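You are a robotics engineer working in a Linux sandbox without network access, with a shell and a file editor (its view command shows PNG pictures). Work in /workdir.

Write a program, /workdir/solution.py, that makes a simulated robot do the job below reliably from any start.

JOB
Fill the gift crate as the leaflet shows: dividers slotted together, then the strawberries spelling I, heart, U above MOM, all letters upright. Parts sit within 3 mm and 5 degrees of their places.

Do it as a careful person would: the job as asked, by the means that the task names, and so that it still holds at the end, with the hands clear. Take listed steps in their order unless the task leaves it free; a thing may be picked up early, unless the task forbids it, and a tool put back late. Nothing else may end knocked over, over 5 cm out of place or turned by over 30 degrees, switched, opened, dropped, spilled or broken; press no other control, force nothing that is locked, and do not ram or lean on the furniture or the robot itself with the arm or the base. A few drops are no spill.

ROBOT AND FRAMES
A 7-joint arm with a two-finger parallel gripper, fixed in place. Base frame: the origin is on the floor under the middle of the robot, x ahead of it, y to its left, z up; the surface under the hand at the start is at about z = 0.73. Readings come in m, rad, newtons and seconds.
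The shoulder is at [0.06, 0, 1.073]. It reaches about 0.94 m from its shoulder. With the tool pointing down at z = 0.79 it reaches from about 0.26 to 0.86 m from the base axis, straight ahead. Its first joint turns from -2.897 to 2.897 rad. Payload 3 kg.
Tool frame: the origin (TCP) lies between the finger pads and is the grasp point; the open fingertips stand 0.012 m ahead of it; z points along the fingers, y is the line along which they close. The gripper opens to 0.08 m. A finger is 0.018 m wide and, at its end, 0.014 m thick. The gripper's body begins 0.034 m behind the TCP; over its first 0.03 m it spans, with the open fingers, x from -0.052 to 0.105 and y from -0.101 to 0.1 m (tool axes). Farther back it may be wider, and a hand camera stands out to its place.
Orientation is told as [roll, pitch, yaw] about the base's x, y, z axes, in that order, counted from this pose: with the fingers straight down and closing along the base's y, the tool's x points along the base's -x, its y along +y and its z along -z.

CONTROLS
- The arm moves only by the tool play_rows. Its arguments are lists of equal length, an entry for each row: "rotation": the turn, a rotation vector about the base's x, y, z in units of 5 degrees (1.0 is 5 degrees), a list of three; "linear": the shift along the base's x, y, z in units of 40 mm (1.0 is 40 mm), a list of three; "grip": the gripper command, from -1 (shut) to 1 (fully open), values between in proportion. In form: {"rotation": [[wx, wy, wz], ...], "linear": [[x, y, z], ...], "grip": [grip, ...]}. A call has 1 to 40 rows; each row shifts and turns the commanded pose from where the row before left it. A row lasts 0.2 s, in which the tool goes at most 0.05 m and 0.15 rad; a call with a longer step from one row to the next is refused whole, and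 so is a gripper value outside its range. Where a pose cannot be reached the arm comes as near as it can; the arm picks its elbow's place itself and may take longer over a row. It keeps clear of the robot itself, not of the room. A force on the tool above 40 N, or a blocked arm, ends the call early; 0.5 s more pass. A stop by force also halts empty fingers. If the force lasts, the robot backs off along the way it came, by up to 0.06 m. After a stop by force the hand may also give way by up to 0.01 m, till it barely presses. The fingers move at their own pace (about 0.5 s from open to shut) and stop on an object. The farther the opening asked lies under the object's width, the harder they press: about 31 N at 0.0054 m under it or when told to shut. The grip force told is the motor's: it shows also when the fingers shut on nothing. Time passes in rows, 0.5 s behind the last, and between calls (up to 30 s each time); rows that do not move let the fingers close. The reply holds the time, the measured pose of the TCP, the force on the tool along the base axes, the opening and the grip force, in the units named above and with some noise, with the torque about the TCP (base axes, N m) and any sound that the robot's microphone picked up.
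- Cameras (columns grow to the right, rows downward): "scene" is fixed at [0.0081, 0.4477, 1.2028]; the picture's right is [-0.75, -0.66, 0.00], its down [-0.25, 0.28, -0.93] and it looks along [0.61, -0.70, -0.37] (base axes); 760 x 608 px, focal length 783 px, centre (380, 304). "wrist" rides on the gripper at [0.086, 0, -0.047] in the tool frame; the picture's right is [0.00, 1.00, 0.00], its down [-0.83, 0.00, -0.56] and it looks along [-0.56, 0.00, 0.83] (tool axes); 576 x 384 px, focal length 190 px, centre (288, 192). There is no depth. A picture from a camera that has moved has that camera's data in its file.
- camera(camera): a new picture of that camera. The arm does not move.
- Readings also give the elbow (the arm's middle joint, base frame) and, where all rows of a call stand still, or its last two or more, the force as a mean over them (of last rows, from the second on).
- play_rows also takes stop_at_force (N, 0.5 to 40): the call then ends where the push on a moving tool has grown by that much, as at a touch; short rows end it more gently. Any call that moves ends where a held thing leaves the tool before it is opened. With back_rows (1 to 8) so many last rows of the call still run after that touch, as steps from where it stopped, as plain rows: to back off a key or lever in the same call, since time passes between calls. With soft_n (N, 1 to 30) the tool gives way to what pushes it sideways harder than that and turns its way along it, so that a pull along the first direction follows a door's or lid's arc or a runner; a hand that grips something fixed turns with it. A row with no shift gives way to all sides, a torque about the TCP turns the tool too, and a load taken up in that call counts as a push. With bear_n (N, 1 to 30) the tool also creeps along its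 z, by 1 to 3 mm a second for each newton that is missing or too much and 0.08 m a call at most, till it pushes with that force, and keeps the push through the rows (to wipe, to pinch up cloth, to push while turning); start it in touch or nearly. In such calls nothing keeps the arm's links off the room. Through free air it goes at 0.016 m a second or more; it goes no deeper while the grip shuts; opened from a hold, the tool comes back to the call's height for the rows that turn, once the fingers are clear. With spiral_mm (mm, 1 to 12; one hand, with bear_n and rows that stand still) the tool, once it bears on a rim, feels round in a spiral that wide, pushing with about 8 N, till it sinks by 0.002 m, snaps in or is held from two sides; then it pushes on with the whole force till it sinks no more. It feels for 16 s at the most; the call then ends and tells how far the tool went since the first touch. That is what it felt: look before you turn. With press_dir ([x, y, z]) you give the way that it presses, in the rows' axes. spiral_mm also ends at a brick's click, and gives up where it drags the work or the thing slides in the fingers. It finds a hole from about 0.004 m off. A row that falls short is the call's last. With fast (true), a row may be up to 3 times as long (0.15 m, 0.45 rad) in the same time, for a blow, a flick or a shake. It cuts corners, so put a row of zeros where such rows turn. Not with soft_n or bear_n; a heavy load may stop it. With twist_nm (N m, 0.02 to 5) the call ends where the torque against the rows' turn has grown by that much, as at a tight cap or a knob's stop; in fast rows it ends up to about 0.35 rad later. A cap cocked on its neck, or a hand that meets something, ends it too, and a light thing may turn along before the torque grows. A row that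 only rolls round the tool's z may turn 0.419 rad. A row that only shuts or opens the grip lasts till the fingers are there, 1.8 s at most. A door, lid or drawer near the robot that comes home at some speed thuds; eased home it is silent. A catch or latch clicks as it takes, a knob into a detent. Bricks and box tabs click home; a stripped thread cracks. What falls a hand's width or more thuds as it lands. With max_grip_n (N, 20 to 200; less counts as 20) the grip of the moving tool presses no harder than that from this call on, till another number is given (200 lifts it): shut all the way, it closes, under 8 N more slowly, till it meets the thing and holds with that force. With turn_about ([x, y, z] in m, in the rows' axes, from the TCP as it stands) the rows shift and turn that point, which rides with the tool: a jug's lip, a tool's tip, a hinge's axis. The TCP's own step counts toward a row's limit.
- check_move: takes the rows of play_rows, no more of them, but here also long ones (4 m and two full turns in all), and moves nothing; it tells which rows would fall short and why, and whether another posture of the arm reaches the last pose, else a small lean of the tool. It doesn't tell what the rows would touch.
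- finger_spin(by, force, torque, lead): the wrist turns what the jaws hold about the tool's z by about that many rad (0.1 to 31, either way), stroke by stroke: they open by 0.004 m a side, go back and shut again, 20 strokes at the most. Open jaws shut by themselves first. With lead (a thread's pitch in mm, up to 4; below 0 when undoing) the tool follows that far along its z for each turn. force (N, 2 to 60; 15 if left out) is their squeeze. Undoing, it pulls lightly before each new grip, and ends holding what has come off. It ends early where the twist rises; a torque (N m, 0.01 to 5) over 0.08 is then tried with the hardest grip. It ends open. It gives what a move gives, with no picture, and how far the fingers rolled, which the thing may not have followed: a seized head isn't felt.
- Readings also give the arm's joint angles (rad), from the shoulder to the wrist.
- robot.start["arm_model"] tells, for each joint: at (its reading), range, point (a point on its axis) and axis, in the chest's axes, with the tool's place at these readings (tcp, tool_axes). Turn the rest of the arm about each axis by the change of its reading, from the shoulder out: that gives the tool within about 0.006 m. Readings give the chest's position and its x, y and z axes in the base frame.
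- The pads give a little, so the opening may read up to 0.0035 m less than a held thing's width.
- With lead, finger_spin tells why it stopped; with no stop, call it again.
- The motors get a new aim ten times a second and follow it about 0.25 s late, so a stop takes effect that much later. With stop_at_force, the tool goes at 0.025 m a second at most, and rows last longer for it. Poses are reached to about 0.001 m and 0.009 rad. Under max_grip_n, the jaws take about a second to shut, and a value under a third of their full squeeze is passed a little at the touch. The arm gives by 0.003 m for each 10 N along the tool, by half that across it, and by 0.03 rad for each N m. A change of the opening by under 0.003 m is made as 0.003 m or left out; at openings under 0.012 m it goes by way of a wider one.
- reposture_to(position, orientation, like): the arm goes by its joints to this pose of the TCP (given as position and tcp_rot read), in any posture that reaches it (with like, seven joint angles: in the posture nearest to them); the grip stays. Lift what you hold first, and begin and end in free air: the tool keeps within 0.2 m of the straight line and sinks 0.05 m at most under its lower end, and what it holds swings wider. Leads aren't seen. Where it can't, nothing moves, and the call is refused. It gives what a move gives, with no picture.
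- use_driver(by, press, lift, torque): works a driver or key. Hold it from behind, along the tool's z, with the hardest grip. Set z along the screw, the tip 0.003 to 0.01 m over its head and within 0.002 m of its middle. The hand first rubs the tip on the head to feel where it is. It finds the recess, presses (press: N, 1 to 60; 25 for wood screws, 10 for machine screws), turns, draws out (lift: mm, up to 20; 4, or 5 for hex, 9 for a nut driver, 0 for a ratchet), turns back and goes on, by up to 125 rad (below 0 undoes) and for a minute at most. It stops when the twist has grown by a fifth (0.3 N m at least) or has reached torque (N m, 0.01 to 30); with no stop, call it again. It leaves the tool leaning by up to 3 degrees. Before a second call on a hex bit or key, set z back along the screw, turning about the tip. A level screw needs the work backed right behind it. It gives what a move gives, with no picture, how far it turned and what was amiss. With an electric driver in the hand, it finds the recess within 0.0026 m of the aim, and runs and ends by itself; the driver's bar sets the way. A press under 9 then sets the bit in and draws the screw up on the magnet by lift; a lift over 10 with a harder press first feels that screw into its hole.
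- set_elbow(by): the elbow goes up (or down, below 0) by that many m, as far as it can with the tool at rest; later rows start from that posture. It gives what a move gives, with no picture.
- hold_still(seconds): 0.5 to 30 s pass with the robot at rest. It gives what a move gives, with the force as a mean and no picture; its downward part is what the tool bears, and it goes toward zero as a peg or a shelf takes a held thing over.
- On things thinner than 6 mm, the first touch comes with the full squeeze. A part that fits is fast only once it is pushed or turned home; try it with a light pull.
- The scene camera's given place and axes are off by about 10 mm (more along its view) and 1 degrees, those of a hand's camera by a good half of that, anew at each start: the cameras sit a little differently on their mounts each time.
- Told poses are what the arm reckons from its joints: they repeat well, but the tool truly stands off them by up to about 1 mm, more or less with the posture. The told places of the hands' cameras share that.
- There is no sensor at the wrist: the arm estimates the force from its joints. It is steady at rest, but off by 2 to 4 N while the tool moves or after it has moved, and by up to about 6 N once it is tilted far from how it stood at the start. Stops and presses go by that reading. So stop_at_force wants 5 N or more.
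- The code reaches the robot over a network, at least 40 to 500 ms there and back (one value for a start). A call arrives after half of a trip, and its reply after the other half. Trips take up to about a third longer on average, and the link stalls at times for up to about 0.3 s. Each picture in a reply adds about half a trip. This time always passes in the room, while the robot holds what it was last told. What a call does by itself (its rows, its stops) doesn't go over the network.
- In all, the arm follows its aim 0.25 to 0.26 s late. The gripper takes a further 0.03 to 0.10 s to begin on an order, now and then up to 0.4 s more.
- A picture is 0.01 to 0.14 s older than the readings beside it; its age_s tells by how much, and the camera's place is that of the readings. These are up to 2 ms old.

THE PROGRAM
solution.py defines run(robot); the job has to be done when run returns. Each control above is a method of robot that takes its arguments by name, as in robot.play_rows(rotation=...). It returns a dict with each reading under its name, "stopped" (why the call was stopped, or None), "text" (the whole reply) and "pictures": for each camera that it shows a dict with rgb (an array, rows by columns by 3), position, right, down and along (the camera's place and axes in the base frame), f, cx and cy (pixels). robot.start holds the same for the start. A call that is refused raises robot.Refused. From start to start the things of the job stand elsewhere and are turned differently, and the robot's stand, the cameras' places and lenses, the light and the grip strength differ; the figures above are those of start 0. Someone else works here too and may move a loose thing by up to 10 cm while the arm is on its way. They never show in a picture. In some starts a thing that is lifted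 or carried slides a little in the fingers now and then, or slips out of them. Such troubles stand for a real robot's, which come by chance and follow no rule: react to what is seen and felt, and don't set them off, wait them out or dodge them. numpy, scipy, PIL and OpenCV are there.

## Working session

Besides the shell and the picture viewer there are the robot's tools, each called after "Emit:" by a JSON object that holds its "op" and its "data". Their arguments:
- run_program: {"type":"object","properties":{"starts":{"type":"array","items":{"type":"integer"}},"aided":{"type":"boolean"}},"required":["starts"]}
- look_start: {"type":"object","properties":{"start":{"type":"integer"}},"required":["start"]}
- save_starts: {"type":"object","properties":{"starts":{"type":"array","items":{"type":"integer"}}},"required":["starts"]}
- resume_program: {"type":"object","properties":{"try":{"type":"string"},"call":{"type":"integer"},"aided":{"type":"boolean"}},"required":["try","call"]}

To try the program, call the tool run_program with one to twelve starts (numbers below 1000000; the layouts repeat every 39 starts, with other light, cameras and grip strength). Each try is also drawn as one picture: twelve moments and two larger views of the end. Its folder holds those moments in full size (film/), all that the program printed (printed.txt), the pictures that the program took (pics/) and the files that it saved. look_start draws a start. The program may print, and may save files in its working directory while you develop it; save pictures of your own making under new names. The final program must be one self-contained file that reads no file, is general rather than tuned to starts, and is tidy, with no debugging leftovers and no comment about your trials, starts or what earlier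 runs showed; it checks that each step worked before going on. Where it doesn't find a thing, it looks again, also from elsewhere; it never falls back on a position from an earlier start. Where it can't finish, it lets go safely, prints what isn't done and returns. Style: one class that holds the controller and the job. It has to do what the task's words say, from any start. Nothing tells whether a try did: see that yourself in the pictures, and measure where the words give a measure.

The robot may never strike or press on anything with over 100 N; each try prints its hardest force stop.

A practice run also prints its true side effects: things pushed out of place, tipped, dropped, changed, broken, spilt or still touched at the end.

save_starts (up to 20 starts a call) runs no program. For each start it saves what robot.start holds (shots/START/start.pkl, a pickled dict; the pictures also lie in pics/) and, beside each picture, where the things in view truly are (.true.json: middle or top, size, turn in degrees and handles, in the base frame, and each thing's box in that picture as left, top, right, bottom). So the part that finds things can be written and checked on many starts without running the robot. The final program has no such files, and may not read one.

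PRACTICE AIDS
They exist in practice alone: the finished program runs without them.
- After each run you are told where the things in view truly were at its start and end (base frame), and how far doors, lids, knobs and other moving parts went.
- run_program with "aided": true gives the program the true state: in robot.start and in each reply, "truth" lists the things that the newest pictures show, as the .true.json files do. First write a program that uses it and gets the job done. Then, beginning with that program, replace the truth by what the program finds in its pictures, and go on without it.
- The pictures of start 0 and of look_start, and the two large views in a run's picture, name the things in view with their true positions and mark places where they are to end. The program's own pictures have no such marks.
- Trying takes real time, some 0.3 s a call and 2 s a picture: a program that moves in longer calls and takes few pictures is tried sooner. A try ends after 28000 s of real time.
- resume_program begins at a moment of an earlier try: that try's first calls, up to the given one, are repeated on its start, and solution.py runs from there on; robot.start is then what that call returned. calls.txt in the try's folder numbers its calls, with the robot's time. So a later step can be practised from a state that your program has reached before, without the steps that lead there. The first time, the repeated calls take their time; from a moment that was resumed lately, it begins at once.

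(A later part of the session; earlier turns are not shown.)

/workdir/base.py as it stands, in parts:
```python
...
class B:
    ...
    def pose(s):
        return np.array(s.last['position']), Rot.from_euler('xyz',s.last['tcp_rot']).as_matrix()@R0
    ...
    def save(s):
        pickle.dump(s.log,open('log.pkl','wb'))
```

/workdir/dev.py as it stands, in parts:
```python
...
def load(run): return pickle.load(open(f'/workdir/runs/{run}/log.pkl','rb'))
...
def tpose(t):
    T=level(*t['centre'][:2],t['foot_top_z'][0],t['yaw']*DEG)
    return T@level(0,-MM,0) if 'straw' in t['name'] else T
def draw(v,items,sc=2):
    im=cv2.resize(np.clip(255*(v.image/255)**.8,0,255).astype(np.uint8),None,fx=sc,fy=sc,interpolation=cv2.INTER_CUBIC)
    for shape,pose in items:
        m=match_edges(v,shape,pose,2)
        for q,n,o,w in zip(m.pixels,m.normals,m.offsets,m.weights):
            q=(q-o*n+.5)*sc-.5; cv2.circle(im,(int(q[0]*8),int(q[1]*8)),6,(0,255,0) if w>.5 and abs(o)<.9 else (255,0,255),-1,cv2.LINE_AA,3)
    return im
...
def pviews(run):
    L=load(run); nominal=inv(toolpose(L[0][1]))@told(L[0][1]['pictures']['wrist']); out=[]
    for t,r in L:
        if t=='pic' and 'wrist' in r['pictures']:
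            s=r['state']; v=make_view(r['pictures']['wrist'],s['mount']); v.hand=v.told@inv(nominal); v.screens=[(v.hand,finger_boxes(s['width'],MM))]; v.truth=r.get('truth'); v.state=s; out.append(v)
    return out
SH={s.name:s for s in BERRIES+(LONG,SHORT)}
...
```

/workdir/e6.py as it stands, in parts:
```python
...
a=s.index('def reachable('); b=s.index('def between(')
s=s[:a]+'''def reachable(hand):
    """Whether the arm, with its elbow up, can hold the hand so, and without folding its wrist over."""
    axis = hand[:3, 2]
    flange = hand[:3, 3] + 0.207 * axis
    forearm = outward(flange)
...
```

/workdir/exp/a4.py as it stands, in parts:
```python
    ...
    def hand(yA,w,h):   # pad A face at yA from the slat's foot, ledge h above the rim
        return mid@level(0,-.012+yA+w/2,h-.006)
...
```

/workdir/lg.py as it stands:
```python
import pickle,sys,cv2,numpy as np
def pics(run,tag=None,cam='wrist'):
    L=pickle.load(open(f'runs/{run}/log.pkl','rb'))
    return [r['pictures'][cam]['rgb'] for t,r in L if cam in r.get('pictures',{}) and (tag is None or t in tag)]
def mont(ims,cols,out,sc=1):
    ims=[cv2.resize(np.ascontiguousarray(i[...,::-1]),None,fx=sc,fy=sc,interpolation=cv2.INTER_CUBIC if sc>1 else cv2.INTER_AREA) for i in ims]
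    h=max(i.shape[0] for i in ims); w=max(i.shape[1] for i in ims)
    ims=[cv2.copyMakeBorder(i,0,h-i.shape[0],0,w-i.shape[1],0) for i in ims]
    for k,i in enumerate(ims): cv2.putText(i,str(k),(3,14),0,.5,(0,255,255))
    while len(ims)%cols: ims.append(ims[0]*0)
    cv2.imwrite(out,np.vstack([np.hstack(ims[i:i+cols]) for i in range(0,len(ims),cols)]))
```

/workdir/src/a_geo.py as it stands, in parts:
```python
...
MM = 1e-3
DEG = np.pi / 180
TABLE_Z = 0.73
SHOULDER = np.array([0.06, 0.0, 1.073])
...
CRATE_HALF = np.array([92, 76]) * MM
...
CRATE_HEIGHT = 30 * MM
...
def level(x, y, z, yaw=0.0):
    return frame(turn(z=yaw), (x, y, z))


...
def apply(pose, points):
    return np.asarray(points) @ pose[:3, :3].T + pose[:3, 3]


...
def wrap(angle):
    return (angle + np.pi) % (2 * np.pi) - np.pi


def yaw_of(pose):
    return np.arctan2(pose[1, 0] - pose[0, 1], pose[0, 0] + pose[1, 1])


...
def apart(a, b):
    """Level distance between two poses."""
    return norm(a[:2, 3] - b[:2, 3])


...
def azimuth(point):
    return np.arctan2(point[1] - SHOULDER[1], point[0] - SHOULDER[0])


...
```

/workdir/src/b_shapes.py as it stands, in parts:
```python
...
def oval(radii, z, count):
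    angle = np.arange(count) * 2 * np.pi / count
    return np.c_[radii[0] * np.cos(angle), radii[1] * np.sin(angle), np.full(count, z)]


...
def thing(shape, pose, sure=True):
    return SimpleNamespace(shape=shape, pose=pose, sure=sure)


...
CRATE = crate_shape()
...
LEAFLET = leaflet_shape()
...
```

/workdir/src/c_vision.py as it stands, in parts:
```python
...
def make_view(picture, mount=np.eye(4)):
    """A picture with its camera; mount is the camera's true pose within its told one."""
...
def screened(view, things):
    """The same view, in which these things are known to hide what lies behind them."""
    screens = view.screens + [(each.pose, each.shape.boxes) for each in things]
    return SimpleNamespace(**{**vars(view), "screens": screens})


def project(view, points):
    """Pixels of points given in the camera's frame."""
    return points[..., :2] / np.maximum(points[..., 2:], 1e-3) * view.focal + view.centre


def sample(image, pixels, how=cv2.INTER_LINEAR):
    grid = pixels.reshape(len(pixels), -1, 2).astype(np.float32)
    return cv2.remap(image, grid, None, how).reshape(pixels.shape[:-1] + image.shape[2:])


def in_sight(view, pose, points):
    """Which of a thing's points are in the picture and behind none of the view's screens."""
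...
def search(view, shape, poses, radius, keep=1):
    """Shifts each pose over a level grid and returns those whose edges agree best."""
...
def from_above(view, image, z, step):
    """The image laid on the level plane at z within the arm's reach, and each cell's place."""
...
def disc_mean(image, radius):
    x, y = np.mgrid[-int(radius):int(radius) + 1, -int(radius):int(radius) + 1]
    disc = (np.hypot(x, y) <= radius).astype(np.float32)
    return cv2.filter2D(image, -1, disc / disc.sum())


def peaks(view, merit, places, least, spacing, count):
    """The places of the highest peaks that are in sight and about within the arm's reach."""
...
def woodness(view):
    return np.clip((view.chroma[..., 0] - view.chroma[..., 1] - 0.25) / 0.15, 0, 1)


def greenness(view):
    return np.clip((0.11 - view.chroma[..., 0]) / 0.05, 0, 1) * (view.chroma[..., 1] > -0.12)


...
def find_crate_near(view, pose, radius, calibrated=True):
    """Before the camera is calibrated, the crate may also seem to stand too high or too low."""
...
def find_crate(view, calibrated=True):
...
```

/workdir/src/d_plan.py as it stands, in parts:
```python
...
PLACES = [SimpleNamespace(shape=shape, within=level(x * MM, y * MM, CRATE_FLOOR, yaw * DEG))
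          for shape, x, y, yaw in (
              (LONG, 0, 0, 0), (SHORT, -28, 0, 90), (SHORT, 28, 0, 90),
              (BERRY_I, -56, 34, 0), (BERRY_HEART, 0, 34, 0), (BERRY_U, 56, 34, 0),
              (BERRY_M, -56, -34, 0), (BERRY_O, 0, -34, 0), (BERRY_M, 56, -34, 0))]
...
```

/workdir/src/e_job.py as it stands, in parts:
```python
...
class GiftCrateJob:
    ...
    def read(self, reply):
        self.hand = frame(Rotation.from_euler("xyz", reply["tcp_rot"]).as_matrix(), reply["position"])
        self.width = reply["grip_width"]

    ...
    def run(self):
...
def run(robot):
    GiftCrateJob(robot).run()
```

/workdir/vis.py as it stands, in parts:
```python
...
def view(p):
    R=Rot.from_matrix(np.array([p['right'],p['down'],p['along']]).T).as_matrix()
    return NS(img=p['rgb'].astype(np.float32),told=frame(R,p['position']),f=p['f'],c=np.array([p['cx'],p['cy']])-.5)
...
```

```bash
cd /workdir && cat dev.py | head -60; for s in 118 122; do grep -v PIC runs/030_start$s/trace.txt | head -24 | cut -c1-150; done
```

```text
import glob,pickle,json,time
for f in sorted(glob.glob('/workdir/src/[a-z]_*.py')): exec(compile(open(f).read(),f,'exec'))
from lg import mont
np.set_printoptions(suppress=True,linewidth=200)
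def load(run): return pickle.load(open(f'/workdir/runs/{run}/log.pkl','rb'))
def told(p): return make_view(p).told
def toolpose(r): return frame(Rotation.from_euler('xyz',r['tcp_rot']).as_matrix(),r['position'])
def wviews(L,tags,mount=np.eye(4),margin=6*MM):
    nominal=inv(toolpose(L[0][1]))@told(L[0][1]['pictures']['wrist']); out=[]; w=.08
    for t,r in L:
        w=r.get('grip_width',w)
        if t in tags and 'wrist' in r.get('pictures',{}):
            v=make_view(r['pictures']['wrist'],mount); v.tool=v.told@inv(nominal); v.screens=[(v.tool,finger_boxes(w,margin))]; v.truth=r.get('truth'); v.w=w; out.append(v)
    return out
def tpose(t):
    T=level(*t['centre'][:2],t['foot_top_z'][0],t['yaw']*DEG)
    return T@level(0,-MM,0) if 'straw' in t['name'] else T
def draw(v,items,sc=2):
    im=cv2.resize(np.clip(255*(v.image/255)**.8,0,255).astype(np.uint8),None,fx=sc,fy=sc,interpolation=cv2.INTER_CUBIC)
    for shape,pose in items:
        m=match_edges(v,shape,pose,2)
        for q,n,o,w in zip(m.pixels,m.normals,m.offsets,m.weights):
            q=(q-o*n+.5)*sc-.5; cv2.circle(im,(int(q[0]*8),int(q[1]*8)),6,(0,255,0) if w>.5 and abs(o)<.9 else (255,0,255),-1,cv2.LINE_AA,3)
    return im
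RUNS=['006_start%d'%i for i in (1,2,7,9,12,14,16,21,29,33)]
NAMES={'white':BERRY_I,'red':BERRY_HEART,'pink':BERRY_U,'brown':BERRY_M,'beige':BERRY_O,'long':LONG,'short':SHORT}
NS=SimpleNamespace
U=np.array([MM,MM,MM,DEG,DEG,DEG])
def pviews(run):
    L=load(run); nominal=inv(toolpose(L[0][1]))@told(L[0][1]['pictures']['wrist']); out=[]
    for t,r in L:
        if t=='pic' and 'wrist' in r['pictures']:
            s=r['state']; v=make_view(r['pictures']['wrist'],s['mount']); v.hand=v.told@inv(nominal); v.screens=[(v.hand,finger_boxes(s['width'],MM))]; v.truth=r.get('truth'); v.state=s; out.append(v)
    return out
SH={s.name:s for s in BERRIES+(LONG,SHORT)}
def crop(v,items,pt,half=40,sc=6):
    c=project(v,apply(inv(v.pose),pt)); im=draw(v,items,sc); im=cv2.copyMakeBorder(im,*[half*sc]*4,0)
    x,y=((c+.5)*sc).astype(int)+half*sc; return im[max(y-half*sc,0):y+half*sc,max(x-half*sc,0):x+half*sc]
run()
  fill(0)
    prepare()
      see_leaflet()
        locate_crate()
          #1 t6 play_rows rows 20 -> [839.5, -96.8, 949.1] y-7.3 w80.0 gf0 F[1.0, 1.0, 1.0]  
          see_crate(view) = False crate<1004.1 -117.9 732.1 y-170.5 t4.4> q0.70
          #3 t11 play_rows rows 8 -> [839.3, 96.2, 950.3] y7.0 w80.0 gf0 F[-1.0, 2.0, 0.0]  
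          see_crate(view) = False crate<1004.1 -117.9 732.1 y-170.5 t4.4> q0.70
          #5 t17 play_rows rows 8 -> [839.6, -97.1, 950.5] y-7.0 w80.0 gf0 F[-2.0, 1.0, 2.0]  
          see_crate(view) = False crate<1004.1 -117.9 732.1 y-170.5 t4.4> q0.70
          #7 t21 play_rows rows 8 -> [839.0, 98.9, 949.8] y7.1 w80.0 gf0 F[0.0, -0.0, -1.0]  
          see_crate(view) = False crate<1004.1 -117.9 732.1 y-170.5 t4.4> q0.70
          #9 t26 play_rows rows 8 -> [835.0, -97.0, 950.1] y-6.9 w80.0 gf0 F[-1.0, 1.0, 0.0]  
          see_crate(view) = False crate<1004.1 -117.9 732.1 y-170.5 t4.4> q0.70
          #11 t31 play_rows rows 11 -> [819.1, 198.3, 949.8] y14.5 w80.0 gf0 F[-1.0, 2.0, -0.0]  
          see_crate(view) = False crate<1004.1 -117.9 732.1 y-170.5 t4.4> q0.70
          #13 t35 play_rows rows 7 -> [840.7, 78.2, 949.4] y5.7 w80.0 gf0 F[-2.0, 2.0, -1.0]  
          see_crate(view) = False crate<1004.1 -117.9 732.1 y-170.5 t4.4> q0.70
          #15 t41 play_rows rows 13 -> [791.5, -284.7, 949.7] y-21.2 w80.0 gf0 F[0.0, 2.0, 0.0]  
          see_crate(view) = False crate<1004.1 -117.9 732.1 y-170.5 t4.4> q0.70
          #17 t44 play_rows rows 2 -> [790.8, -287.2, 949.8] y-21.2 w80.0 gf0 F[0.0, 0.0, 1.0]  
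          see_crate(view) = False crate<1004.1 -117.9 732.1 y-170.5 t4.4> q0.70
        !! locate_crate: RuntimeError('the crate was not found')
run()
  fill(0)
    prepare()
      see_leaflet()
        locate_crate()
          #1 t6 play_rows rows 18 -> [843.8, -49.1, 950.2] y-3.5 w80.0 gf0 F[1.0, -1.0, 1.0]  
          see_crate(view) = False crate<1078.0 -64.1 727.8 y-83.0 t5.6> q0.85
          #3 t12 play_rows rows 8 -> [834.3, 131.6, 949.9] y9.5 w80.0 gf0 F[1.0, -2.0, -1.0]  
          see_crate(view) = True crate<1065.3 232.1 734.1 y-102.5 t7.5> q0.72
          #5 t17 play_rows rows 5 -> [825.3, 176.3, 950.4] y13.0 w80.0 gf0 F[2.0, -2.0, -1.0]  
          see_crate(view) = False crate<1065.3 232.1 734.1 y-102.5 t7.5> q0.72
          #7 t22 play_rows rows 8 -> [764.9, 345.8, 949.7] y26.1 w80.0 gf0 F[0.0, -2.0, 0.0]  
          see_crate(view) = False crate<1065.3 232.1 734.1 y-102.5 t7.5> q0.72
          #9 t27 play_rows rows 8 -> [825.0, 176.0, 950.7] y13.0 w80.0 gf0 F[1.0, 2.0, 2.0]  
          see_crate(view) = False crate<1065.3 232.1 734.1 y-102.5 t7.5> q0.72
          #11 t33 play_rows rows 8 -> [765.3, 345.1, 950.0] y25.9 w80.0 gf0 F[2.0, -1.0, 1.0]  
          see_crate(view) = False crate<1065.3 232.1 734.1 y-102.5 t7.5> q0.72
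          #13 t38 play_rows rows 8 -> [824.5, 176.1, 949.8] y13.0 w80.0 gf0 F[2.0, 0.0, -0.0]  
          see_crate(view) = False crate<1065.3 232.1 734.1 y-102.5 t7.5> q0.72
          #15 t44 play_rows rows 10 -> [717.5, 429.2, 949.7] y33.3 w80.0 gf0 F[2.0, -1.0, -0.0]  
          see_crate(view) = False crate<1065.3 232.1 734.1 y-102.5 t7.5> q0.72
          #17 t49 play_rows rows 6 -> [771.9, 331.0, 949.6] y24.8 w80.0 gf0 F[-0.0, -0.0, -1.0]  
          see_crate(view) = False crate<1065.3 232.1 734.1 y-102.5 t7.5> q0.72
          #19 t55 play_rows rows 12 -> [844.7, -1.8, 949.6] y-0.2 w80.0 gf0 F[2.0, -2.0, 0.0]  
```

```bash
cd /workdir && cat > /tmp/v1.py <<'P'
exec(open('/workdir/dev.py').read())
ims=[]
for s in (118,122):
    L=load(f'030_start{s}'); v=make_view(L[0][1]['pictures']['wrist'])
    f=find_crate(v,False); t=[x for x in L[0][1]['truth'] if x['name']=='gift crate'][0]
    g=find_crate_near(v,tpose(t),25*MM,False)
    print(s,f.pose[:3,3],f.quality,'true',g.pose[:3,3],g.quality, L[0][1]['position'])
    wood, places = from_above(v, woodness(v), TABLE_Z + CRATE_HEIGHT / 2, 5 * MM)
    print(peaks(v, disc_mean(wood, 14) - 0.5 * disc_mean(wood, 30), places, 0.3, 0.07, 5))
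    ims.append(draw(v,[(CRATE,f.pose),(CRATE,g.pose)],1))
cv2.imwrite('v/a.png',np.hstack(ims)[...,::-1])
P
python /tmp/v1.py; grep -n "see_crate.*False\|!!\|^  fill" runs/030_start129/trace.txt | cut -c1-130 | sed 's/  */ /g' | awk 'NR<40'
```

```text
118 [ 1.00413312 -0.11789589  0.73211542] 0.7047765882218836 true [ 0.62797655 -0.08249439  0.72499093] 0.7512540010556783 [0.2444, -0.3642, 1.0122]
[array([0.625, 0.165, 0.745]), array([ 0.16 , -0.41 ,  0.745]), array([ 0.89 , -0.15 ,  0.745]), array([0.615, 0.235, 0.745]), array([ 0.96 , -0.135,  0.745])]
122 [ 1.07798755 -0.06406354  0.72778457] 0.8469482951619652 true [ 0.62461078 -0.00497177  0.71899148] 0.7175435327239089 [0.316, -0.2858, 0.9865]
[array([0.62 , 0.215, 0.745]), array([0.575, 0.01 , 0.745]), array([ 0.84 , -0.095,  0.745]), array([ 1.025, -0.065,  0.745]), array([ 0.91 , -0.08 ,  0.745])]
2: fill(0)
90: fill(1)
136: fill(2)
182: fill(3)
239: fill(4)
318: fill(5)
413: !! look_around: RuntimeError('a move was stopped: out of reach')
414: !! examine: RuntimeError('a move was stopped: out of reach')
415: !! search_for: RuntimeError('a move was stopped: out of reach')
428: !! search_for: RuntimeError('a move was stopped: out of reach')
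553: fill(6)
600: fill(7)
683: fill(8)
705: see_crate(view) = False crate<560.5 -179.8 729.7 y-100.0 t0.1> q0.92
714: see_crate(view) = False crate<560.9 -180.2 729.5 y-100.1 t0.0> q0.94
724: !! aim_at: RuntimeError("it can't go into its place in this grip")
725: !! set_berry: RuntimeError("it can't go into its place in this grip")
1461: see_crate(view) = False crate<824.3 -355.9 730.0 y-95.1 t0.0> q0.82
1464: see_crate(view) = False crate<824.3 -355.9 730.0 y-95.1 t0.0> q0.82
1467: see_crate(view) = False crate<824.3 -355.9 730.0 y-95.1 t0.0> q0.82
1470: see_crate(view) = False crate<824.3 -355.9 730.0 y-95.1 t0.0> q0.82
1473: see_crate(view) = False crate<824.3 -355.9 730.0 y-95.1 t0.0> q0.82
1476: see_crate(view) = False crate<824.3 -355.9 730.0 y-95.1 t0.0> q0.82
1479: see_crate(view) = False crate<824.3 -355.9 730.0 y-95.1 t0.0> q0.82
1482: see_crate(view) = False crate<824.3 -355.9 730.0 y-95.1 t0.0> q0.82
1485: see_crate(view) = False crate<824.3 -355.9 730.0 y-95.1 t0.0> q0.82
1486: !! locate_crate: RuntimeError('the crate was not found')
1487: !! review: RuntimeError('the crate was not found')
1493: see_crate(view) = False crate<824.3 -355.9 730.0 y-95.1 t0.0> q0.82
1496: see_crate(view) = False crate<824.3 -355.9 730.0 y-95.1 t0.0> q0.82
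1499: see_crate(view) = False crate<824.3 -355.9 730.0 y-95.1 t0.0> q0.82
1502: see_crate(view) = False crate<824.3 -355.9 730.0 y-95.1 t0.0> q0.82
1505: see_crate(view) = False crate<824.3 -355.9 730.0 y-95.1 t0.0> q0.82
1508: see_crate(view) = False crate<824.3 -355.9 730.0 y-95.1 t0.0> q0.82
1511: see_crate(view) = False crate<824.3 -355.9 730.0 y-95.1 t0.0> q0.82
1514: see_crate(view) = False crate<824.3 -355.9 730.0 y-95.1 t0.0> q0.82
1517: see_crate(view) = False crate<824.3 -355.9 730.0 y-95.1 t0.0> q0.82
1518: !! locate_crate: RuntimeError('the crate was not found')
1519: !! review: RuntimeError('the crate was not found')
```

View /workdir/v/a.png

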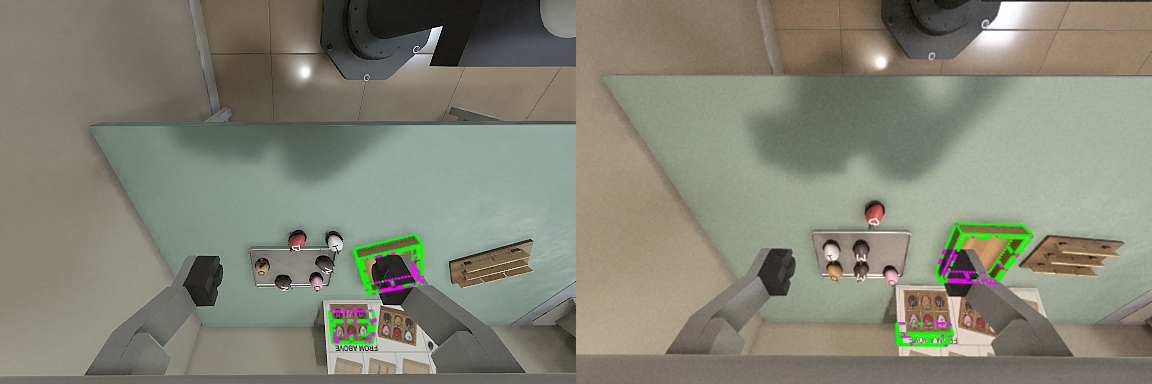

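```bash
cd /workdir && sed -n '683,760p' runs/030_start129/trace.txt | grep -v "PIC\|look_around\|= (view" | sed 's/  */ /g; s/(berry.*) = / /' | cut -c1-140; grep -n "see_crate.*True" runs/030_start129/trace.txt | awk -F'crate<' '{split($2,a," "); if (NR==1|| (a[1]-p)^2>100) print; p=a[1]}' | sed 's/  */ /g'
```

```text
 fill(8)
 plan_grip across c0 o50 <696.9 -435.1 762.3 y-17.4 t0.0>
 take(berry M<689.3 -432.7 735.3 y-107.4 t0.7> q0.90, <517.3 -229.1 735.7 y-100.0 t0.1>)
 grip(berry M<689.3 -432.7 735.3 y-107.4 t0.7> q0.90, <517.3 -229.1 735.7 y-100.0 t0.1>)
 plan_grip across c0 o50 <696.9 -435.1 762.3 y-17.4 t0.0>
 #299 t732 play_rows rows 14 -> [696.2, -434.9, 810.6] y-17.2 w50.5 gf0 F[3.0, 1.0, 1.0] 
 see_part(view, berry M<689.3 -432.7 735.3 y-107.4 t0.7> q0.90) = berry M<689.0 -432.8 735.5 y-106.1 t0.9> q0.82 TRUTH d[-1.3, 0.1, 1.5] til
 plan_grip across c0 o50 <696.7 -435.0 762.5 y-16.1 t0.0>
 #301 t734 play_rows rows 2 -> [696.2, -434.9, 810.6] y-16.3 w50.5 gf0 F[3.0, 1.0, 1.0] 
 #302 t736 play_rows rows 2 -> [696.3, -434.9, 792.4] y-16.3 w50.5 gf0 F[2.0, 1.0, 2.0] 
 feel(<696.7 -435.0 762.5 y-16.1 t0.0>)
 #303 t738 play_rows rows 8 -> [696.6, -434.7, 763.0] y-16.3 w50.5 gf0 F[1.0, 0.0, 1.0] 
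 = 0.0005
 #304 t740 play_rows rows 2 -> [696.7, -434.7, 763.4] y-15.9 w32.3 gf20 F[1.0, 1.0, 1.0] 
 = across c0 o50 <696.7 -435.0 762.5 y-16.1 t0.0>
 #305 t742 play_rows rows 4 -> [696.9, -434.8, 775.4] y-15.9 w32.3 gf21 F[0.0, 1.0, -0.0] 
 set_berry(8)
 aim_at(8)
 #306 t746 play_rows rows 15 -> [525.3, -230.1, 806.7] y-10.2 w32.3 gf21 F[1.0, 0.0, 1.0] 
 see_held(view) = berry M<517.7 -227.8 778.3 y-100.5 t0.4> q0.67 inhand [-0.5, -7.1, -28.6, 0.9, -0.1, -0.4] TRUTH d[-0.4, -0.1, 0.3] tilt1 
 see_crate(view) = False crate<560.5 -179.8 729.7 y-100.0 t0.1> q0.92
 locate_crate()
 #308 t751 play_rows rows 10 -> [522.1, -165.0, 949.5] y-19.3 w32.3 gf20 F[1.0, 0.0, -1.0] 
 see_crate(view) = True crate<560.9 -180.2 729.5 y-100.1 t0.0> q0.94
 = view
 #310 t755 play_rows rows 10 -> [524.0, -231.8, 807.6] y-9.7 w32.3 gf20 F[1.0, 1.0, -1.0] 
 see_held(view) = berry M<517.0 -229.7 779.2 y-99.7 t0.3> q0.67 inhand [-0.7, -6.9, -28.8, 0.9, 0.1, -0.0] TRUTH d[-0.0, 0.1, 0.2] tilt1 dya
 see_crate(view) = False crate<560.9 -180.2 729.5 y-100.1 t0.0> q0.94
 locate_crate()
 #312 t760 play_rows rows 10 -> [522.7, -165.8, 950.2] y-19.7 w32.3 gf21 F[1.0, 1.0, 1.0] 
 see_crate(view) = True crate<560.8 -179.8 729.4 y-100.0 t0.0> q0.94
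 = view
 #314 t763 play_rows rows 10 -> [524.3, -231.2, 808.1] y-10.0 w32.3 gf20 F[-0.0, 1.0, 1.0] 
 see_held(view) = berry M<517.1 -229.3 779.5 y-100.3 t0.2> q0.64 inhand [-0.7, -7.0, -28.7, 0.9, 0.2, -0.3] TRUTH d[0.1, 0.5, 0.5] tilt1 dya
 see_crate(view) = True crate<824.3 -355.9 730.0 y-95.1 t0.0> q0.82
 !! aim_at: RuntimeError("it can't go into its place in this grip")
 !! set_berry: RuntimeError("it can't go into its place in this grip")
 back_off()
 #316 t767 play_rows rows 4 -> [524.6, -230.8, 838.2] y-10.1 w32.3 gf20 F[0.0, 2.0, -1.0] 
 park(8)
 #317 t770 play_rows rows 10 -> [400.0, -229.6, 773.7] y-4.9 w32.3 gf21 F[0.0, 0.0, 0.0] 
 feel(<400.0 -230.0 759.5 y-4.8 t0.0>)
 #318 t772 play_rows rows 4 -> [400.0, -230.0, 759.5] y-4.9 w32.3 gf21 F[1.0, -1.0, 1.0] 
 = 0.0000
 let_go()
 #319 t774 play_rows rows 2 -> [400.0, -230.0, 759.6] y-4.9 w44.3 gf0 F[1.0, -1.0, 1.0] 
 #320 t776 play_rows rows 5 -> [399.5, -229.5, 807.5] y-4.9 w44.3 gf0 F[1.0, 1.0, -1.0] 
 examine(berry M<393.0 -228.7 730.8 y-95.2 t0.6>)
 #321 t779 play_rows rows 11 -> [392.8, -229.0, 840.0] y55.8 w80.0 gf0 F[1.0, 0.0, -1.0] 
 #323 t783 play_rows rows 14 -> [392.7, -228.8, 840.2] y-29.3 w80.0 gf0 F[2.0, -1.0, 0.0] 
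 #325 t788 play_rows rows 14 -> [393.1, -228.6, 839.9] y-114.3 w80.0 gf0 F[2.0, 2.0, -0.0] 
 find_in((view, view, view), berry M<393.0 -228.7 730.8 y-95.2 t0.6>, 0.0300) = berry M<392.3 -228.2 730.3 y-94.1 t0.8> q0.76 TRUTH d[-0.5, 
 = berry M<392.3 -228.2 730.3 y-94.1 t0.8> q0.76
 is_seated False off 432.5mm 1.2deg rel [-145.1, -407.6, -5.7, 0.9]
 plan_grip across c25 o50 <400.2 -228.8 757.3 y-4.1 t0.0>
 take(berry M<392.3 -228.2 730.3 y-94.1 t0.8> q0.76, <785.5 -408.7 736.0 y-95.1 t0.0>)
 grip(berry M<392.3 -228.2 730.3 y-94.1 t0.8> q0.76, <785.5 -408.7 736.0 y-95.1 t0.0>)
 plan_grip across c25 o50 <400.2 -228.8 757.3 y-4.1 t0.0>
 #327 t795 play_rows rows 17 -> [399.7, -228.6, 804.5] y-4.1 w49.8 gf0 F[1.0, 1.0, 1.0] 
 see_part(view, berry M<392.3 -228.2 730.3 y-94.1 t0.8> q0.76) = berry M<392.3 -228.2 730.3 y-94.1 t0.8> q0.76 TRUTH d[-0.5, 0.8, 0.3] tilt0
 plan_grip across c25 o50 <400.2 -228.8 757.3 y-4.1 t0.0>
 #329 t798 play_rows rows 2 -> [400.1, -228.9, 804.5] y-4.1 w49.8 gf0 F[0.0, 1.0, 0.0] 
 #330 t799 play_rows rows 2 -> [400.0, -228.7, 786.7] y-4.1 w49.8 gf0 F[-0.0, 0.0, 1.0] 
 feel(<400.2 -228.8 757.3 y-4.1 t0.0>)
 #331 t801 play_rows rows 8 -> [399.8, -229.1, 757.0] y-4.2 w49.8 gf0 F[1.0, -0.0, 1.0] 
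 = -0.0003
8: see_crate(view) = True crate<555.8 -171.8 742.2 y-98.9 t0.1> q0.90
723: see_crate(view) = True crate<824.3 -355.9 730.0 y-95.1 t0.0> q0.82
```

```bash
cd /workdir && nproc && grep -n "PIC" runs/030_start129/trace.txt | grep "#307\|#315" ; cat > /tmp/v1.py <<'P'
exec(open('/workdir/dev.py').read())
import re
T=open('runs/030_start129/trace.txt').read()
V=pviews('030_start129'); ims=[]
PL=PLACES
for c in (307,315):
    k=int(re.search(r'#%d PIC (\d+)'%c,T)[1]); v=V[k]; s=v.state
    cont=[thing(PL[i].shape,s['crate']@PL[i].within) for i in s['filled']]
    v1=screened(v,[thing(LEAFLET,s['leaflet']),thing(SH[s['held'][0]],v.hand@s['held'][1])])
    v2=screened(v1,cont)
    f=find_crate_near(v2,s['crate'],12*MM); print(f.quality,len(f.good),f.pose[:3,3],s['crate'][:3,3])
    g=find_crate(v1); print(g and (g.quality,len(g.good),g.pose[:3,3]))
    ims.append(draw(v2,[(CRATE,f.pose)]+([(CRATE,g.pose)] if g and c==315 else []),2)[:,100:-100])
cv2.imwrite('v/a.png',cv2.resize(np.hstack(ims)[...,::-1],None,fx=.75,fy=.75,interpolation=cv2.INTER_AREA))
az=[]
for d in sorted(glob.glob('shots/*')):
    st=pickle.load(open(d+'/start.pkl','rb')); tr=[t for f in glob.glob(d+'/**/*.true.json',recursive=True) for t in json.load(open(f)) if isinstance(t,dict) and t.get('name')=='gift crate']
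    if tr: az.append((azimuth(st['position'])/DEG,azimuth(tr[0]['centre'])/DEG,norm(np.array(tr[0]['centre'][:2])-SHOULDER[:2])))
az=np.array(az); print(len(az)); 
if len(az): print(np.percentile(np.c_[az,az[:,1]-az[:,0]],[0,10,50,90,100],axis=0).round(2))
P
python /tmp/v1.py; ls shots | wc -l; ls shots/1 shots/1/*
```

```text
2
703:        #307 PIC 96
721:        #315 PIC 100
0.6974069533375024 177 [ 0.56018045 -0.1797765   0.73036428] [ 0.56051621 -0.17979529  0.7297116 ]
(np.float64(0.9696969696969697), 33, array([ 0.84164002, -0.3421003 ,  0.72996936]))
0.5993182702926593 177 [ 0.56036336 -0.18001677  0.73007767] [ 0.56076196 -0.17984947  0.72936081]
(np.float64(0.7980243278586346), 46, array([ 0.82368268, -0.35582248,  0.7299525 ]))
0
40
shots/1/start.pkl

shots/1:
pics
start.pkl

shots/1/pics:
000_scene.json
000_scene.png
000_scene.true.json
000_wrist.json
000_wrist.png
000_wrist.true.json
```

View /workdir/v/a.png

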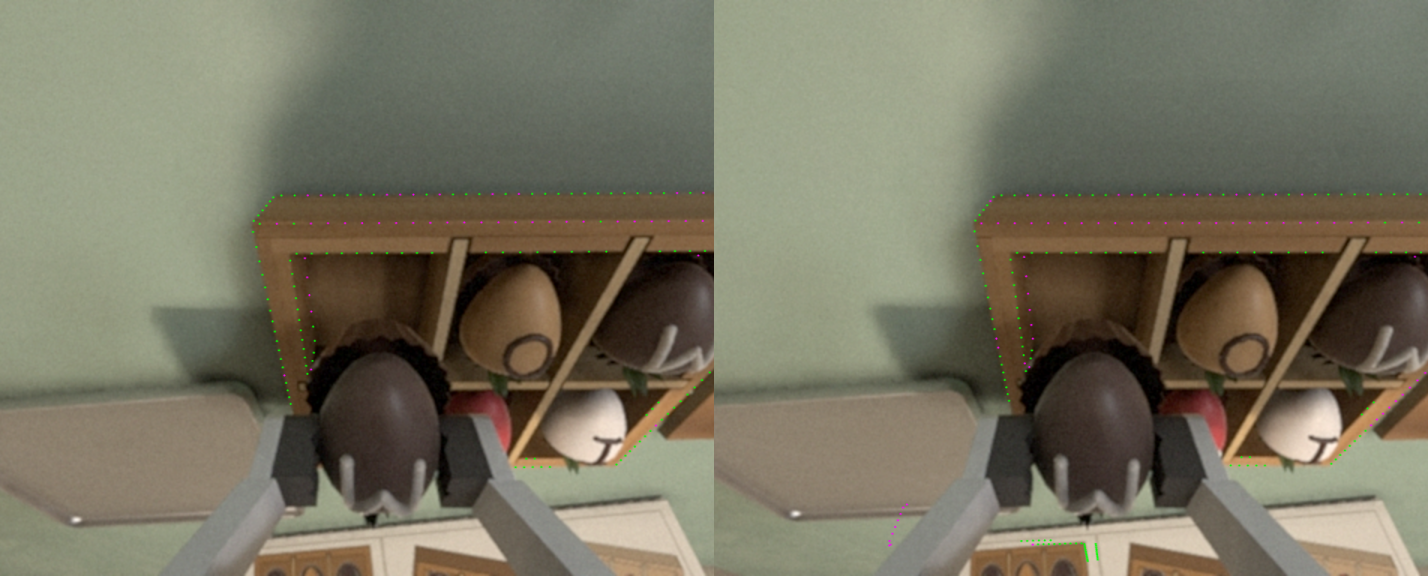

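```bash
cd /workdir && head -c 400 shots/1/pics/000_scene.true.json; python - <<'P'
exec(open('/workdir/dev.py').read())
az=[]
for d in sorted(glob.glob('shots/*')):
    st=pickle.load(open(d+'/start.pkl','rb')); tr=[]
    for f in glob.glob(d+'/pics/*.true.json'):
        j=json.load(open(f)); j=j if isinstance(j,list) else [x for x in j.values() if isinstance(x,list)][0]
        tr+=[t for t in j if t['name']=='gift crate']
    if tr: az.append((azimuth(st['position'])/DEG,azimuth(tr[0]['centre'])/DEG,norm(np.array(tr[0]['centre'][:2])-SHOULDER[:2])))
az=np.array(az); print(len(az)); 
print(np.percentile(np.c_[az,az[:,1]-az[:,0]],[0,10,50,90,100],axis=0).round(2))
P
```

```text
{"time_s": 0.0, "things": [{"name": "gift crate", "centre": [0.626, -0.089, 0.745], "size": [0.184, 0.152, 0.03], "yaw": -158.0, "tilt": 0, "foot_top_z": [0.73, 0.76], "box": [253, 312, 391, 383]}, {"name": "long divider", "centre": [0.663, 0.213, 0.75], "size": [0.172, 0.004, 0.024], "yaw": -62.0, "tilt": 0, "foot_top_z": [0.738, 0.762], "box": [150, 389, 190, 480]}, {"name": "short divider", "ce40
[[-55.84 -19.97   0.5  -38.08]
 [-43.86 -14.59   0.53 -33.44]
 [  3.65  -2.47   0.58  -1.33]
 [ 73.08  46.37   0.67  38.29]
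 [ 85.71  51.6    0.69  55.37]]
```

```bash
cd /workdir && cat > cs.py <<'P'
exec(open('/workdir/dev.py').read())
import re,sys
from multiprocessing import Pool
cv2.setNumThreads(1)
def feats(view,f):
    ends=np.abs(f.points[:,0])/CRATE_HALF[0]>np.abs(f.points[:,1])/CRATE_HALF[1]
    ring=np.array([(x,y,0) for x,y in oval((1,1),0,48)[:,:2]/np.abs(oval((1,1),0,48)[:,:2]).max(1,keepdims=True)*(CRATE_HALF+20*MM)])
    s=in_sight(screened(view,[thing(CRATE,f.pose)]),f.pose,ring)
    g=sample(greenness(view).astype(np.float32),project(view,apply(inv(view.pose)@f.pose,ring)))
    rim=np.array([(x,y,CRATE_HEIGHT) for x,y in oval((1,1),0,48)[:,:2]/np.abs(oval((1,1),0,48)[:,:2]).max(1,keepdims=True)*(CRATE_HALF-5*MM)])
    r=in_sight(view,f.pose,rim); w=sample(woodness(view).astype(np.float32),project(view,apply(inv(view.pose)@f.pose,rim)))
    return [f.quality,len(f.good),ends.sum(),f.good[ends].sum()/max(ends.sum(),1),(~ends).sum(),f.good[~ends].sum()/max((~ends).sum(),1),s.sum(),g[s].sum()/max(s.sum(),1),r.sum(),w[r].sum()/max(r.sum(),1),norm(f.pose[:2,3]-SHOULDER[:2])]
def job(run):
    rng=np.random.default_rng(0); out=[]
    T=open(f'runs/{run}/trace.txt').read().split('\n'); V=pviews(run); pic=None; use=set()
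    for l in T:
        m=re.search(r'PIC (\d+)',l)
        if m: pic=int(m[1])
        if 'see_crate' in l: use.add(pic-1 if 'see_crate' in l and l.startswith(' ') and prev.strip().startswith('find_in') else pic)
        prev=l
    for k in sorted(use)[:45]:
        v=V[k]; s=v.state; t=[x for x in v.truth or [] if x['name']=='gift crate']
        cal=not np.allclose(s['mount'],np.eye(4))
        if not t or s['crate'] is None: continue
        true=tpose(t[0]); v1=screened(v,([thing(LEAFLET,s['leaflet'])] if s['leaflet'] is not None else [])+([thing(SH[s['held'][0]],v.hand@s['held'][1])] if s['held'] else []))
        if abs(wrap(yaw_of(true)-yaw_of(s['crate'])))>np.pi/2: true=true@level(0,0,0,np.pi)
        if cal:
            for mode in (0,1,2):
                b=true if mode==0 else true@level(*(rng.choice([-1,1])*rng.uniform(.02,.1)*np.eye(3)[mode-1]))
                v2=screened(v1,[thing(PLACES[i].shape,b@PLACES[i].within) for i in s['filled']])
                f=find_crate_near(v2,b,12*MM)
                if f: out.append([0,apart(f.pose,true),apart(f.pose,b),run[-3:].strip('t'),k]+feats(v2,f))
        if not cal or rng.random()<.35:
            f=find_crate(v1,cal)
            if f: out.append([1+(not cal),apart(f.pose,true),0,run[-3:].strip('t'),k]+feats(v1,f))
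    return out
if __name__=='__main__':
    runs=[r[5:] for r in sorted(glob.glob('runs/030_*')+glob.glob('runs/025_*'))]
    with Pool(2) as p: R=sum(p.map(job,runs,1),[])
    np.save('cs.npy',np.array(R,float)); print(len(R))
P
time OMP_NUM_THREADS=1 OPENBLAS_NUM_THREADS=1 python cs.py && python - <<'P'
import numpy as np
np.set_printoptions(suppress=True,linewidth=200,precision=2)
R=np.load('/workdir/cs.npy'); print('q n nE qE nS qS nring green nrim wood dist')
for kind,name,tol in ((0,'near',.004),(1,'wide',.004),(2,'uncal',.03)):
    A=R[R[:,0]==kind]; t=A[:,1]<tol
    print(name,'true',t.sum()); print(np.percentile(A[t,5:],[0,1,5,50],axis=0))
    F=A[~t&(A[:,5]>.5)]; print(name,'false q>.5',len(F),'of',(~t).sum()); print(np.c_[F[:,1]*1e3,F[:,2]*1e3,F[:,3:]][np.argsort(-F[:,5])][:14])
P
```

```text
1703
q n nE qE nS qS nring green nrim wood dist
near true 477
[[  0.6   36.    16.     0.62  13.     0.56   0.     0.     3.     0.74   0.5 ]
 [  0.78  98.52  46.76   0.76  16.     0.74   0.     0.    17.     0.8    0.51]
 [  0.84 143.8   66.8    0.83  36.8    0.82   0.     0.    21.8    0.89   0.51]
 [  0.93 250.   120.     0.94 132.     0.93  21.     0.99  39.     1.     0.59]]
near false q>.5 320 of 957
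[[  8.75  12.53 119.    86.     0.79 260.   100.     0.68 160.     0.85  37.     1.    37.     0.85   0.63]
 [ 73.97   3.65 126.    46.     0.76 128.    54.     1.    74.     0.59  13.     0.    22.     1.     0.52]
 [ 55.78  10.04  11.    31.     0.76 158.    70.     0.56  88.     0.92  20.     0.39  24.     1.     0.56]
 [ 66.97  11.43 120.    64.     0.76 149.    73.     0.69  76.     0.83  19.     0.33  21.     0.99   0.52]
 [ 49.8   11.31 127.   115.     0.76 120.    51.     0.58  69.     0.89  17.     0.35  18.     0.74   0.59]
 [ 75.74   5.41 119.    55.     0.76  92.    36.     0.98  56.     0.62  18.     0.33  16.     1.     0.64]
 [ 10.    13.37  19.     7.     0.75 350.   146.     0.85 204.     0.68  37.     1.    48.     0.73   0.58]
 [ 52.17  13.59  10.    76.     0.75 118.    44.     0.5   74.     0.9   18.     0.38  18.     0.93   0.58]
 [ 62.15  10.08 119.    24.     0.74 190.    72.     0.57 118.     0.85  28.     0.58  28.     1.     0.56]
 [ 10.19  11.11 126.    74.     0.74 272.   107.     0.5  165.     0.89  36.     1.    38.     0.78   0.59]
 [ 61.59  12.17  11.    46.     0.72 149.    73.     0.6   76.     0.84  18.     0.33  22.     1.     0.56]
 [ 17.85   9.42  22.    49.     0.71 134.    83.     0.86  51.     0.47  10.     1.    20.     0.9    0.62]
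 [ 10.89  12.51  20.     7.     0.71 350.   146.     0.89 204.     0.57  37.     0.86  48.     0.73   0.57]
 [ 68.18   8.19 126.    48.     0.7  153.    84.     0.81  69.     0.56  18.     0.33  25.     0.88   0.52]]
wide true 154
[[  0.65 165.    60.     0.64  50.     0.65   0.     0.    25.     0.66   0.5 ]
 [  0.71 166.06  66.53   0.71  55.59   0.67   0.     0.    26.     0.76   0.51]
 [  0.78 185.15  70.65   0.81  60.65   0.7    0.     0.    27.     0.89   0.51]
 [  0.89 307.   140.5    0.9  184.     0.88  19.     0.98  45.     1.     0.59]]
wide false q>.5 5 of 5
[[324.96   0.   129.    96.     0.97  33.    13.     0.92  20.     1.     1.     0.     6.     0.     0.85]
 [317.7    0.   129.    98.     0.82  45.    21.     0.95  24.     0.71   4.     0.     6.     0.     0.84]
 [ 56.63   0.   125.    12.     0.67 200.    50.     0.21 150.     0.82   0.     0.    28.     0.86   0.57]
 [ 56.83   0.   126.    27.     0.58 263.   122.     0.42 141.     0.71   0.     0.    35.     0.71   0.6 ]
 [ 64.08   0.   126.    34.     0.52 163.    46.     0.18 117.     0.65  11.     0.    31.     0.81   0.57]]
uncal true 20
[[  0.77 348.   146.     0.78 190.     0.77  37.     0.8   48.     1.     0.5 ]
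 [  0.79 348.38 146.     0.79 191.14   0.78  37.     0.8   48.     1.     0.51]
 [  0.86 349.9  146.     0.84 195.7    0.86  37.     0.81  48.     1.     0.51]
 [  0.93 353.   158.     0.93 196.     0.93  37.     0.99  48.     1.     0.59]]
uncal false q>.5 90 of 90
[[681.95   0.   122.    21.     0.71 187.   105.     0.66  82.     0.76  24.     0.52  27.     0.52   0.87]
 [618.87   0.   122.     3.     0.7  158.    57.     0.75 101.     0.66  22.     0.48  22.     0.41   0.81]
 [498.19   0.   122.     1.     0.69 336.   132.     0.77 204.     0.65  26.     0.15  42.     0.97   1.02]
 [681.89   0.   122.    12.     0.69 178.   101.     0.67  77.     0.71  24.     0.53  26.     0.5    0.87]
 [300.19   0.   118.     7.     0.68 367.   158.     0.59 209.     0.75  37.     0.68  48.     0.35   0.87]
 [713.15   0.   122.    14.     0.68 198.    86.     0.63 112.     0.72  24.     0.53  23.     1.     0.89]
 [711.06   0.   122.     5.     0.68 209.    97.     0.65 112.     0.7   24.     0.51  25.     1.     0.89]
 [301.15   0.   118.    17.     0.67 367.   158.     0.6  209.     0.73  37.     0.65  48.     0.34   0.87]
 [300.19   0.   118.     8.     0.67 367.   158.     0.59 209.     0.73  37.     0.68  48.     0.34   0.87]
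 [300.75   0.   118.    43.     0.67 367.   158.     0.58 209.     0.73  37.     0.65  48.     0.35   0.87]
 [300.02   0.   118.    16.     0.67 367.   158.     0.6  209.     0.72  37.     0.67  48.     0.34   0.87]
 [300.99   0.   118.    35.     0.67 367.   158.     0.57 209.     0.74  37.     0.68  48.     0.34   0.87]
 [683.08   0.   122.     8.     0.66 199.    87.     0.69 112.     0.64  24.     0.53  23.     0.43   0.87]
 [301.23   0.   118.    34.     0.66 367.   158.     0.61 209.     0.7   37.     0.68  48.     0.35   0.87]]
real	3m54.908s
user	7m25.466s
sys	0m7.847s
```

```bash
cd /workdir && sed -n '318,480p' runs/030_start129/trace.txt | grep -v "PIC\|= (view\|see_crate\|^ *= berry" | sed 's/  */ /g; s/(berry[^=]*) = / /; s/play_rows //; s/find_in((view, view, view), /find_in /; s/see_berries.*/see_berries/' | cut -c1-170 | grep -v "^ #.* $" | head -50; grep -n "REACH" runs/030_start12[79]/trace.txt | sed 's/  */ /g'
```

```text
 fill(5)
 search_for(berry U)
 locate_crate()
 = view
 see_berries
 see_berries
 look_around([0.48, -0.403, 0.73], 0.1700)
 see_berries
 find_in berry U<480.0 -403.3 730.0 y0.0 t0.0>, 0.1300) = berry U<574.3 -287.5 744.4 y111.7 t57.3> q0.13 TRUTH d[-124.8, 68.6, 3.2] tilt0 dyaw87
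 examine(berry U<574.3 -287.5 744.4 y111.7 t57.3> q0.13)
 look_around([0.587, -0.295, 0.754], 0.1100)
 find_in berry U<574.3 -287.5 744.4 y111.7 t57.3> q0.13, 0.0300)
 look_around([0.56, -0.177, 0.73], 0.1700)
 see_berries
 find_in berry U<560.1 -177.0 730.0 y0.0 t0.0>, 0.1300)
 examine(berry U<582.8 -35.7 770.4 y105.4 t149.2> q0.27)
 look_around([0.578, -0.029, 0.756], 0.1100)
 find_in berry U<582.8 -35.7 770.4 y105.4 t149.2> q0.27, 0.0300)
 look_around([0.333, -0.309, 0.73], 0.1700)
 see_berries
 find_in berry U<333.1 -308.8 730.0 y0.0 t0.0>, 0.1300) = berry U<469.0 -213.2 793.0 y55.8 t79.1> q0.17 TRUTH d[-242.7, 133.2, 45.1] tilt0 dyaw10
 examine(berry U<469.0 -213.2 793.0 y55.8 t79.1> q0.17)
 look_around([0.47, -0.23, 0.796], 0.1100)
 find_in berry U<469.0 -213.2 793.0 y55.8 t79.1> q0.17, 0.0300)
 look_around([0.4, -0.12, 0.73], 0.1700)
 see_berries
 find_in berry U<399.9 -120.3 730.0 y0.0 t0.0>, 0.1300) = berry U<229.0 -75.9 762.5 y140.7 t116.2> q0.01 TRUTH d[-466.5, 294.7, 2.9] tilt0 dyaw88
 examine(berry U<229.0 -75.9 762.5 y140.7 t116.2> q0.01)
 look_around([0.243, -0.071, 0.755], 0.1100)
 !! look_around: RuntimeError('a move was stopped: out of reach')
 !! examine: RuntimeError('a move was stopped: out of reach')
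 !! search_for: RuntimeError('a move was stopped: out of reach')
 back_off()
 unfold()
 search_for(berry U)
 locate_crate()
 = view
 see_berries
 !! search_for: RuntimeError('a move was stopped: out of reach')
 back_off()
 unfold()
 search_for(berry U)
 locate_crate()
 = view
 see_berries
 see_berries
 plan_grip across c1 o50 <712.4 -357.3 758.5 y96.3 t0.0>
 take(berry U<713.3 -365.3 731.5 y6.3 t0.4> q0.60, <585.1 -237.9 735.2 y-99.2 t0.0>)
 grip(berry U<713.3 -365.3 731.5 y6.3 t0.4> q0.60, <585.1 -237.9 735.2 y-99.2 t0.0>)
 plan_grip across c1 o50 <712.4 -357.3 758.5 y96.3 t0.0>
runs/030_start127/trace.txt:304: #136 t299 play_rows rows 5 -> [675.5, 165.9, 777.8] y-38.4 w61.9 gf0 F[1.0, -0.0, 2.0] REACH 
runs/030_start127/trace.txt:308: #137 t300 play_rows rows 3 -> [675.7, 165.7, 777.8] y-38.5 w61.9 gf0 F[1.0, -1.0, 1.0] REACH 
runs/030_start129/trace.txt:412: #183 t455 play_rows rows 8 -> [304.3, -90.8, 862.9] y69.4 w80.0 gf0 F[-0.0, 1.0, 0.0] REACH 
runs/030_start129/trace.txt:427: #188 t469 play_rows rows 12 -> [659.7, -384.2, 912.4] y-31.4 w80.0 gf0 F[-0.0, 0.0, 0.0] REACH 
```

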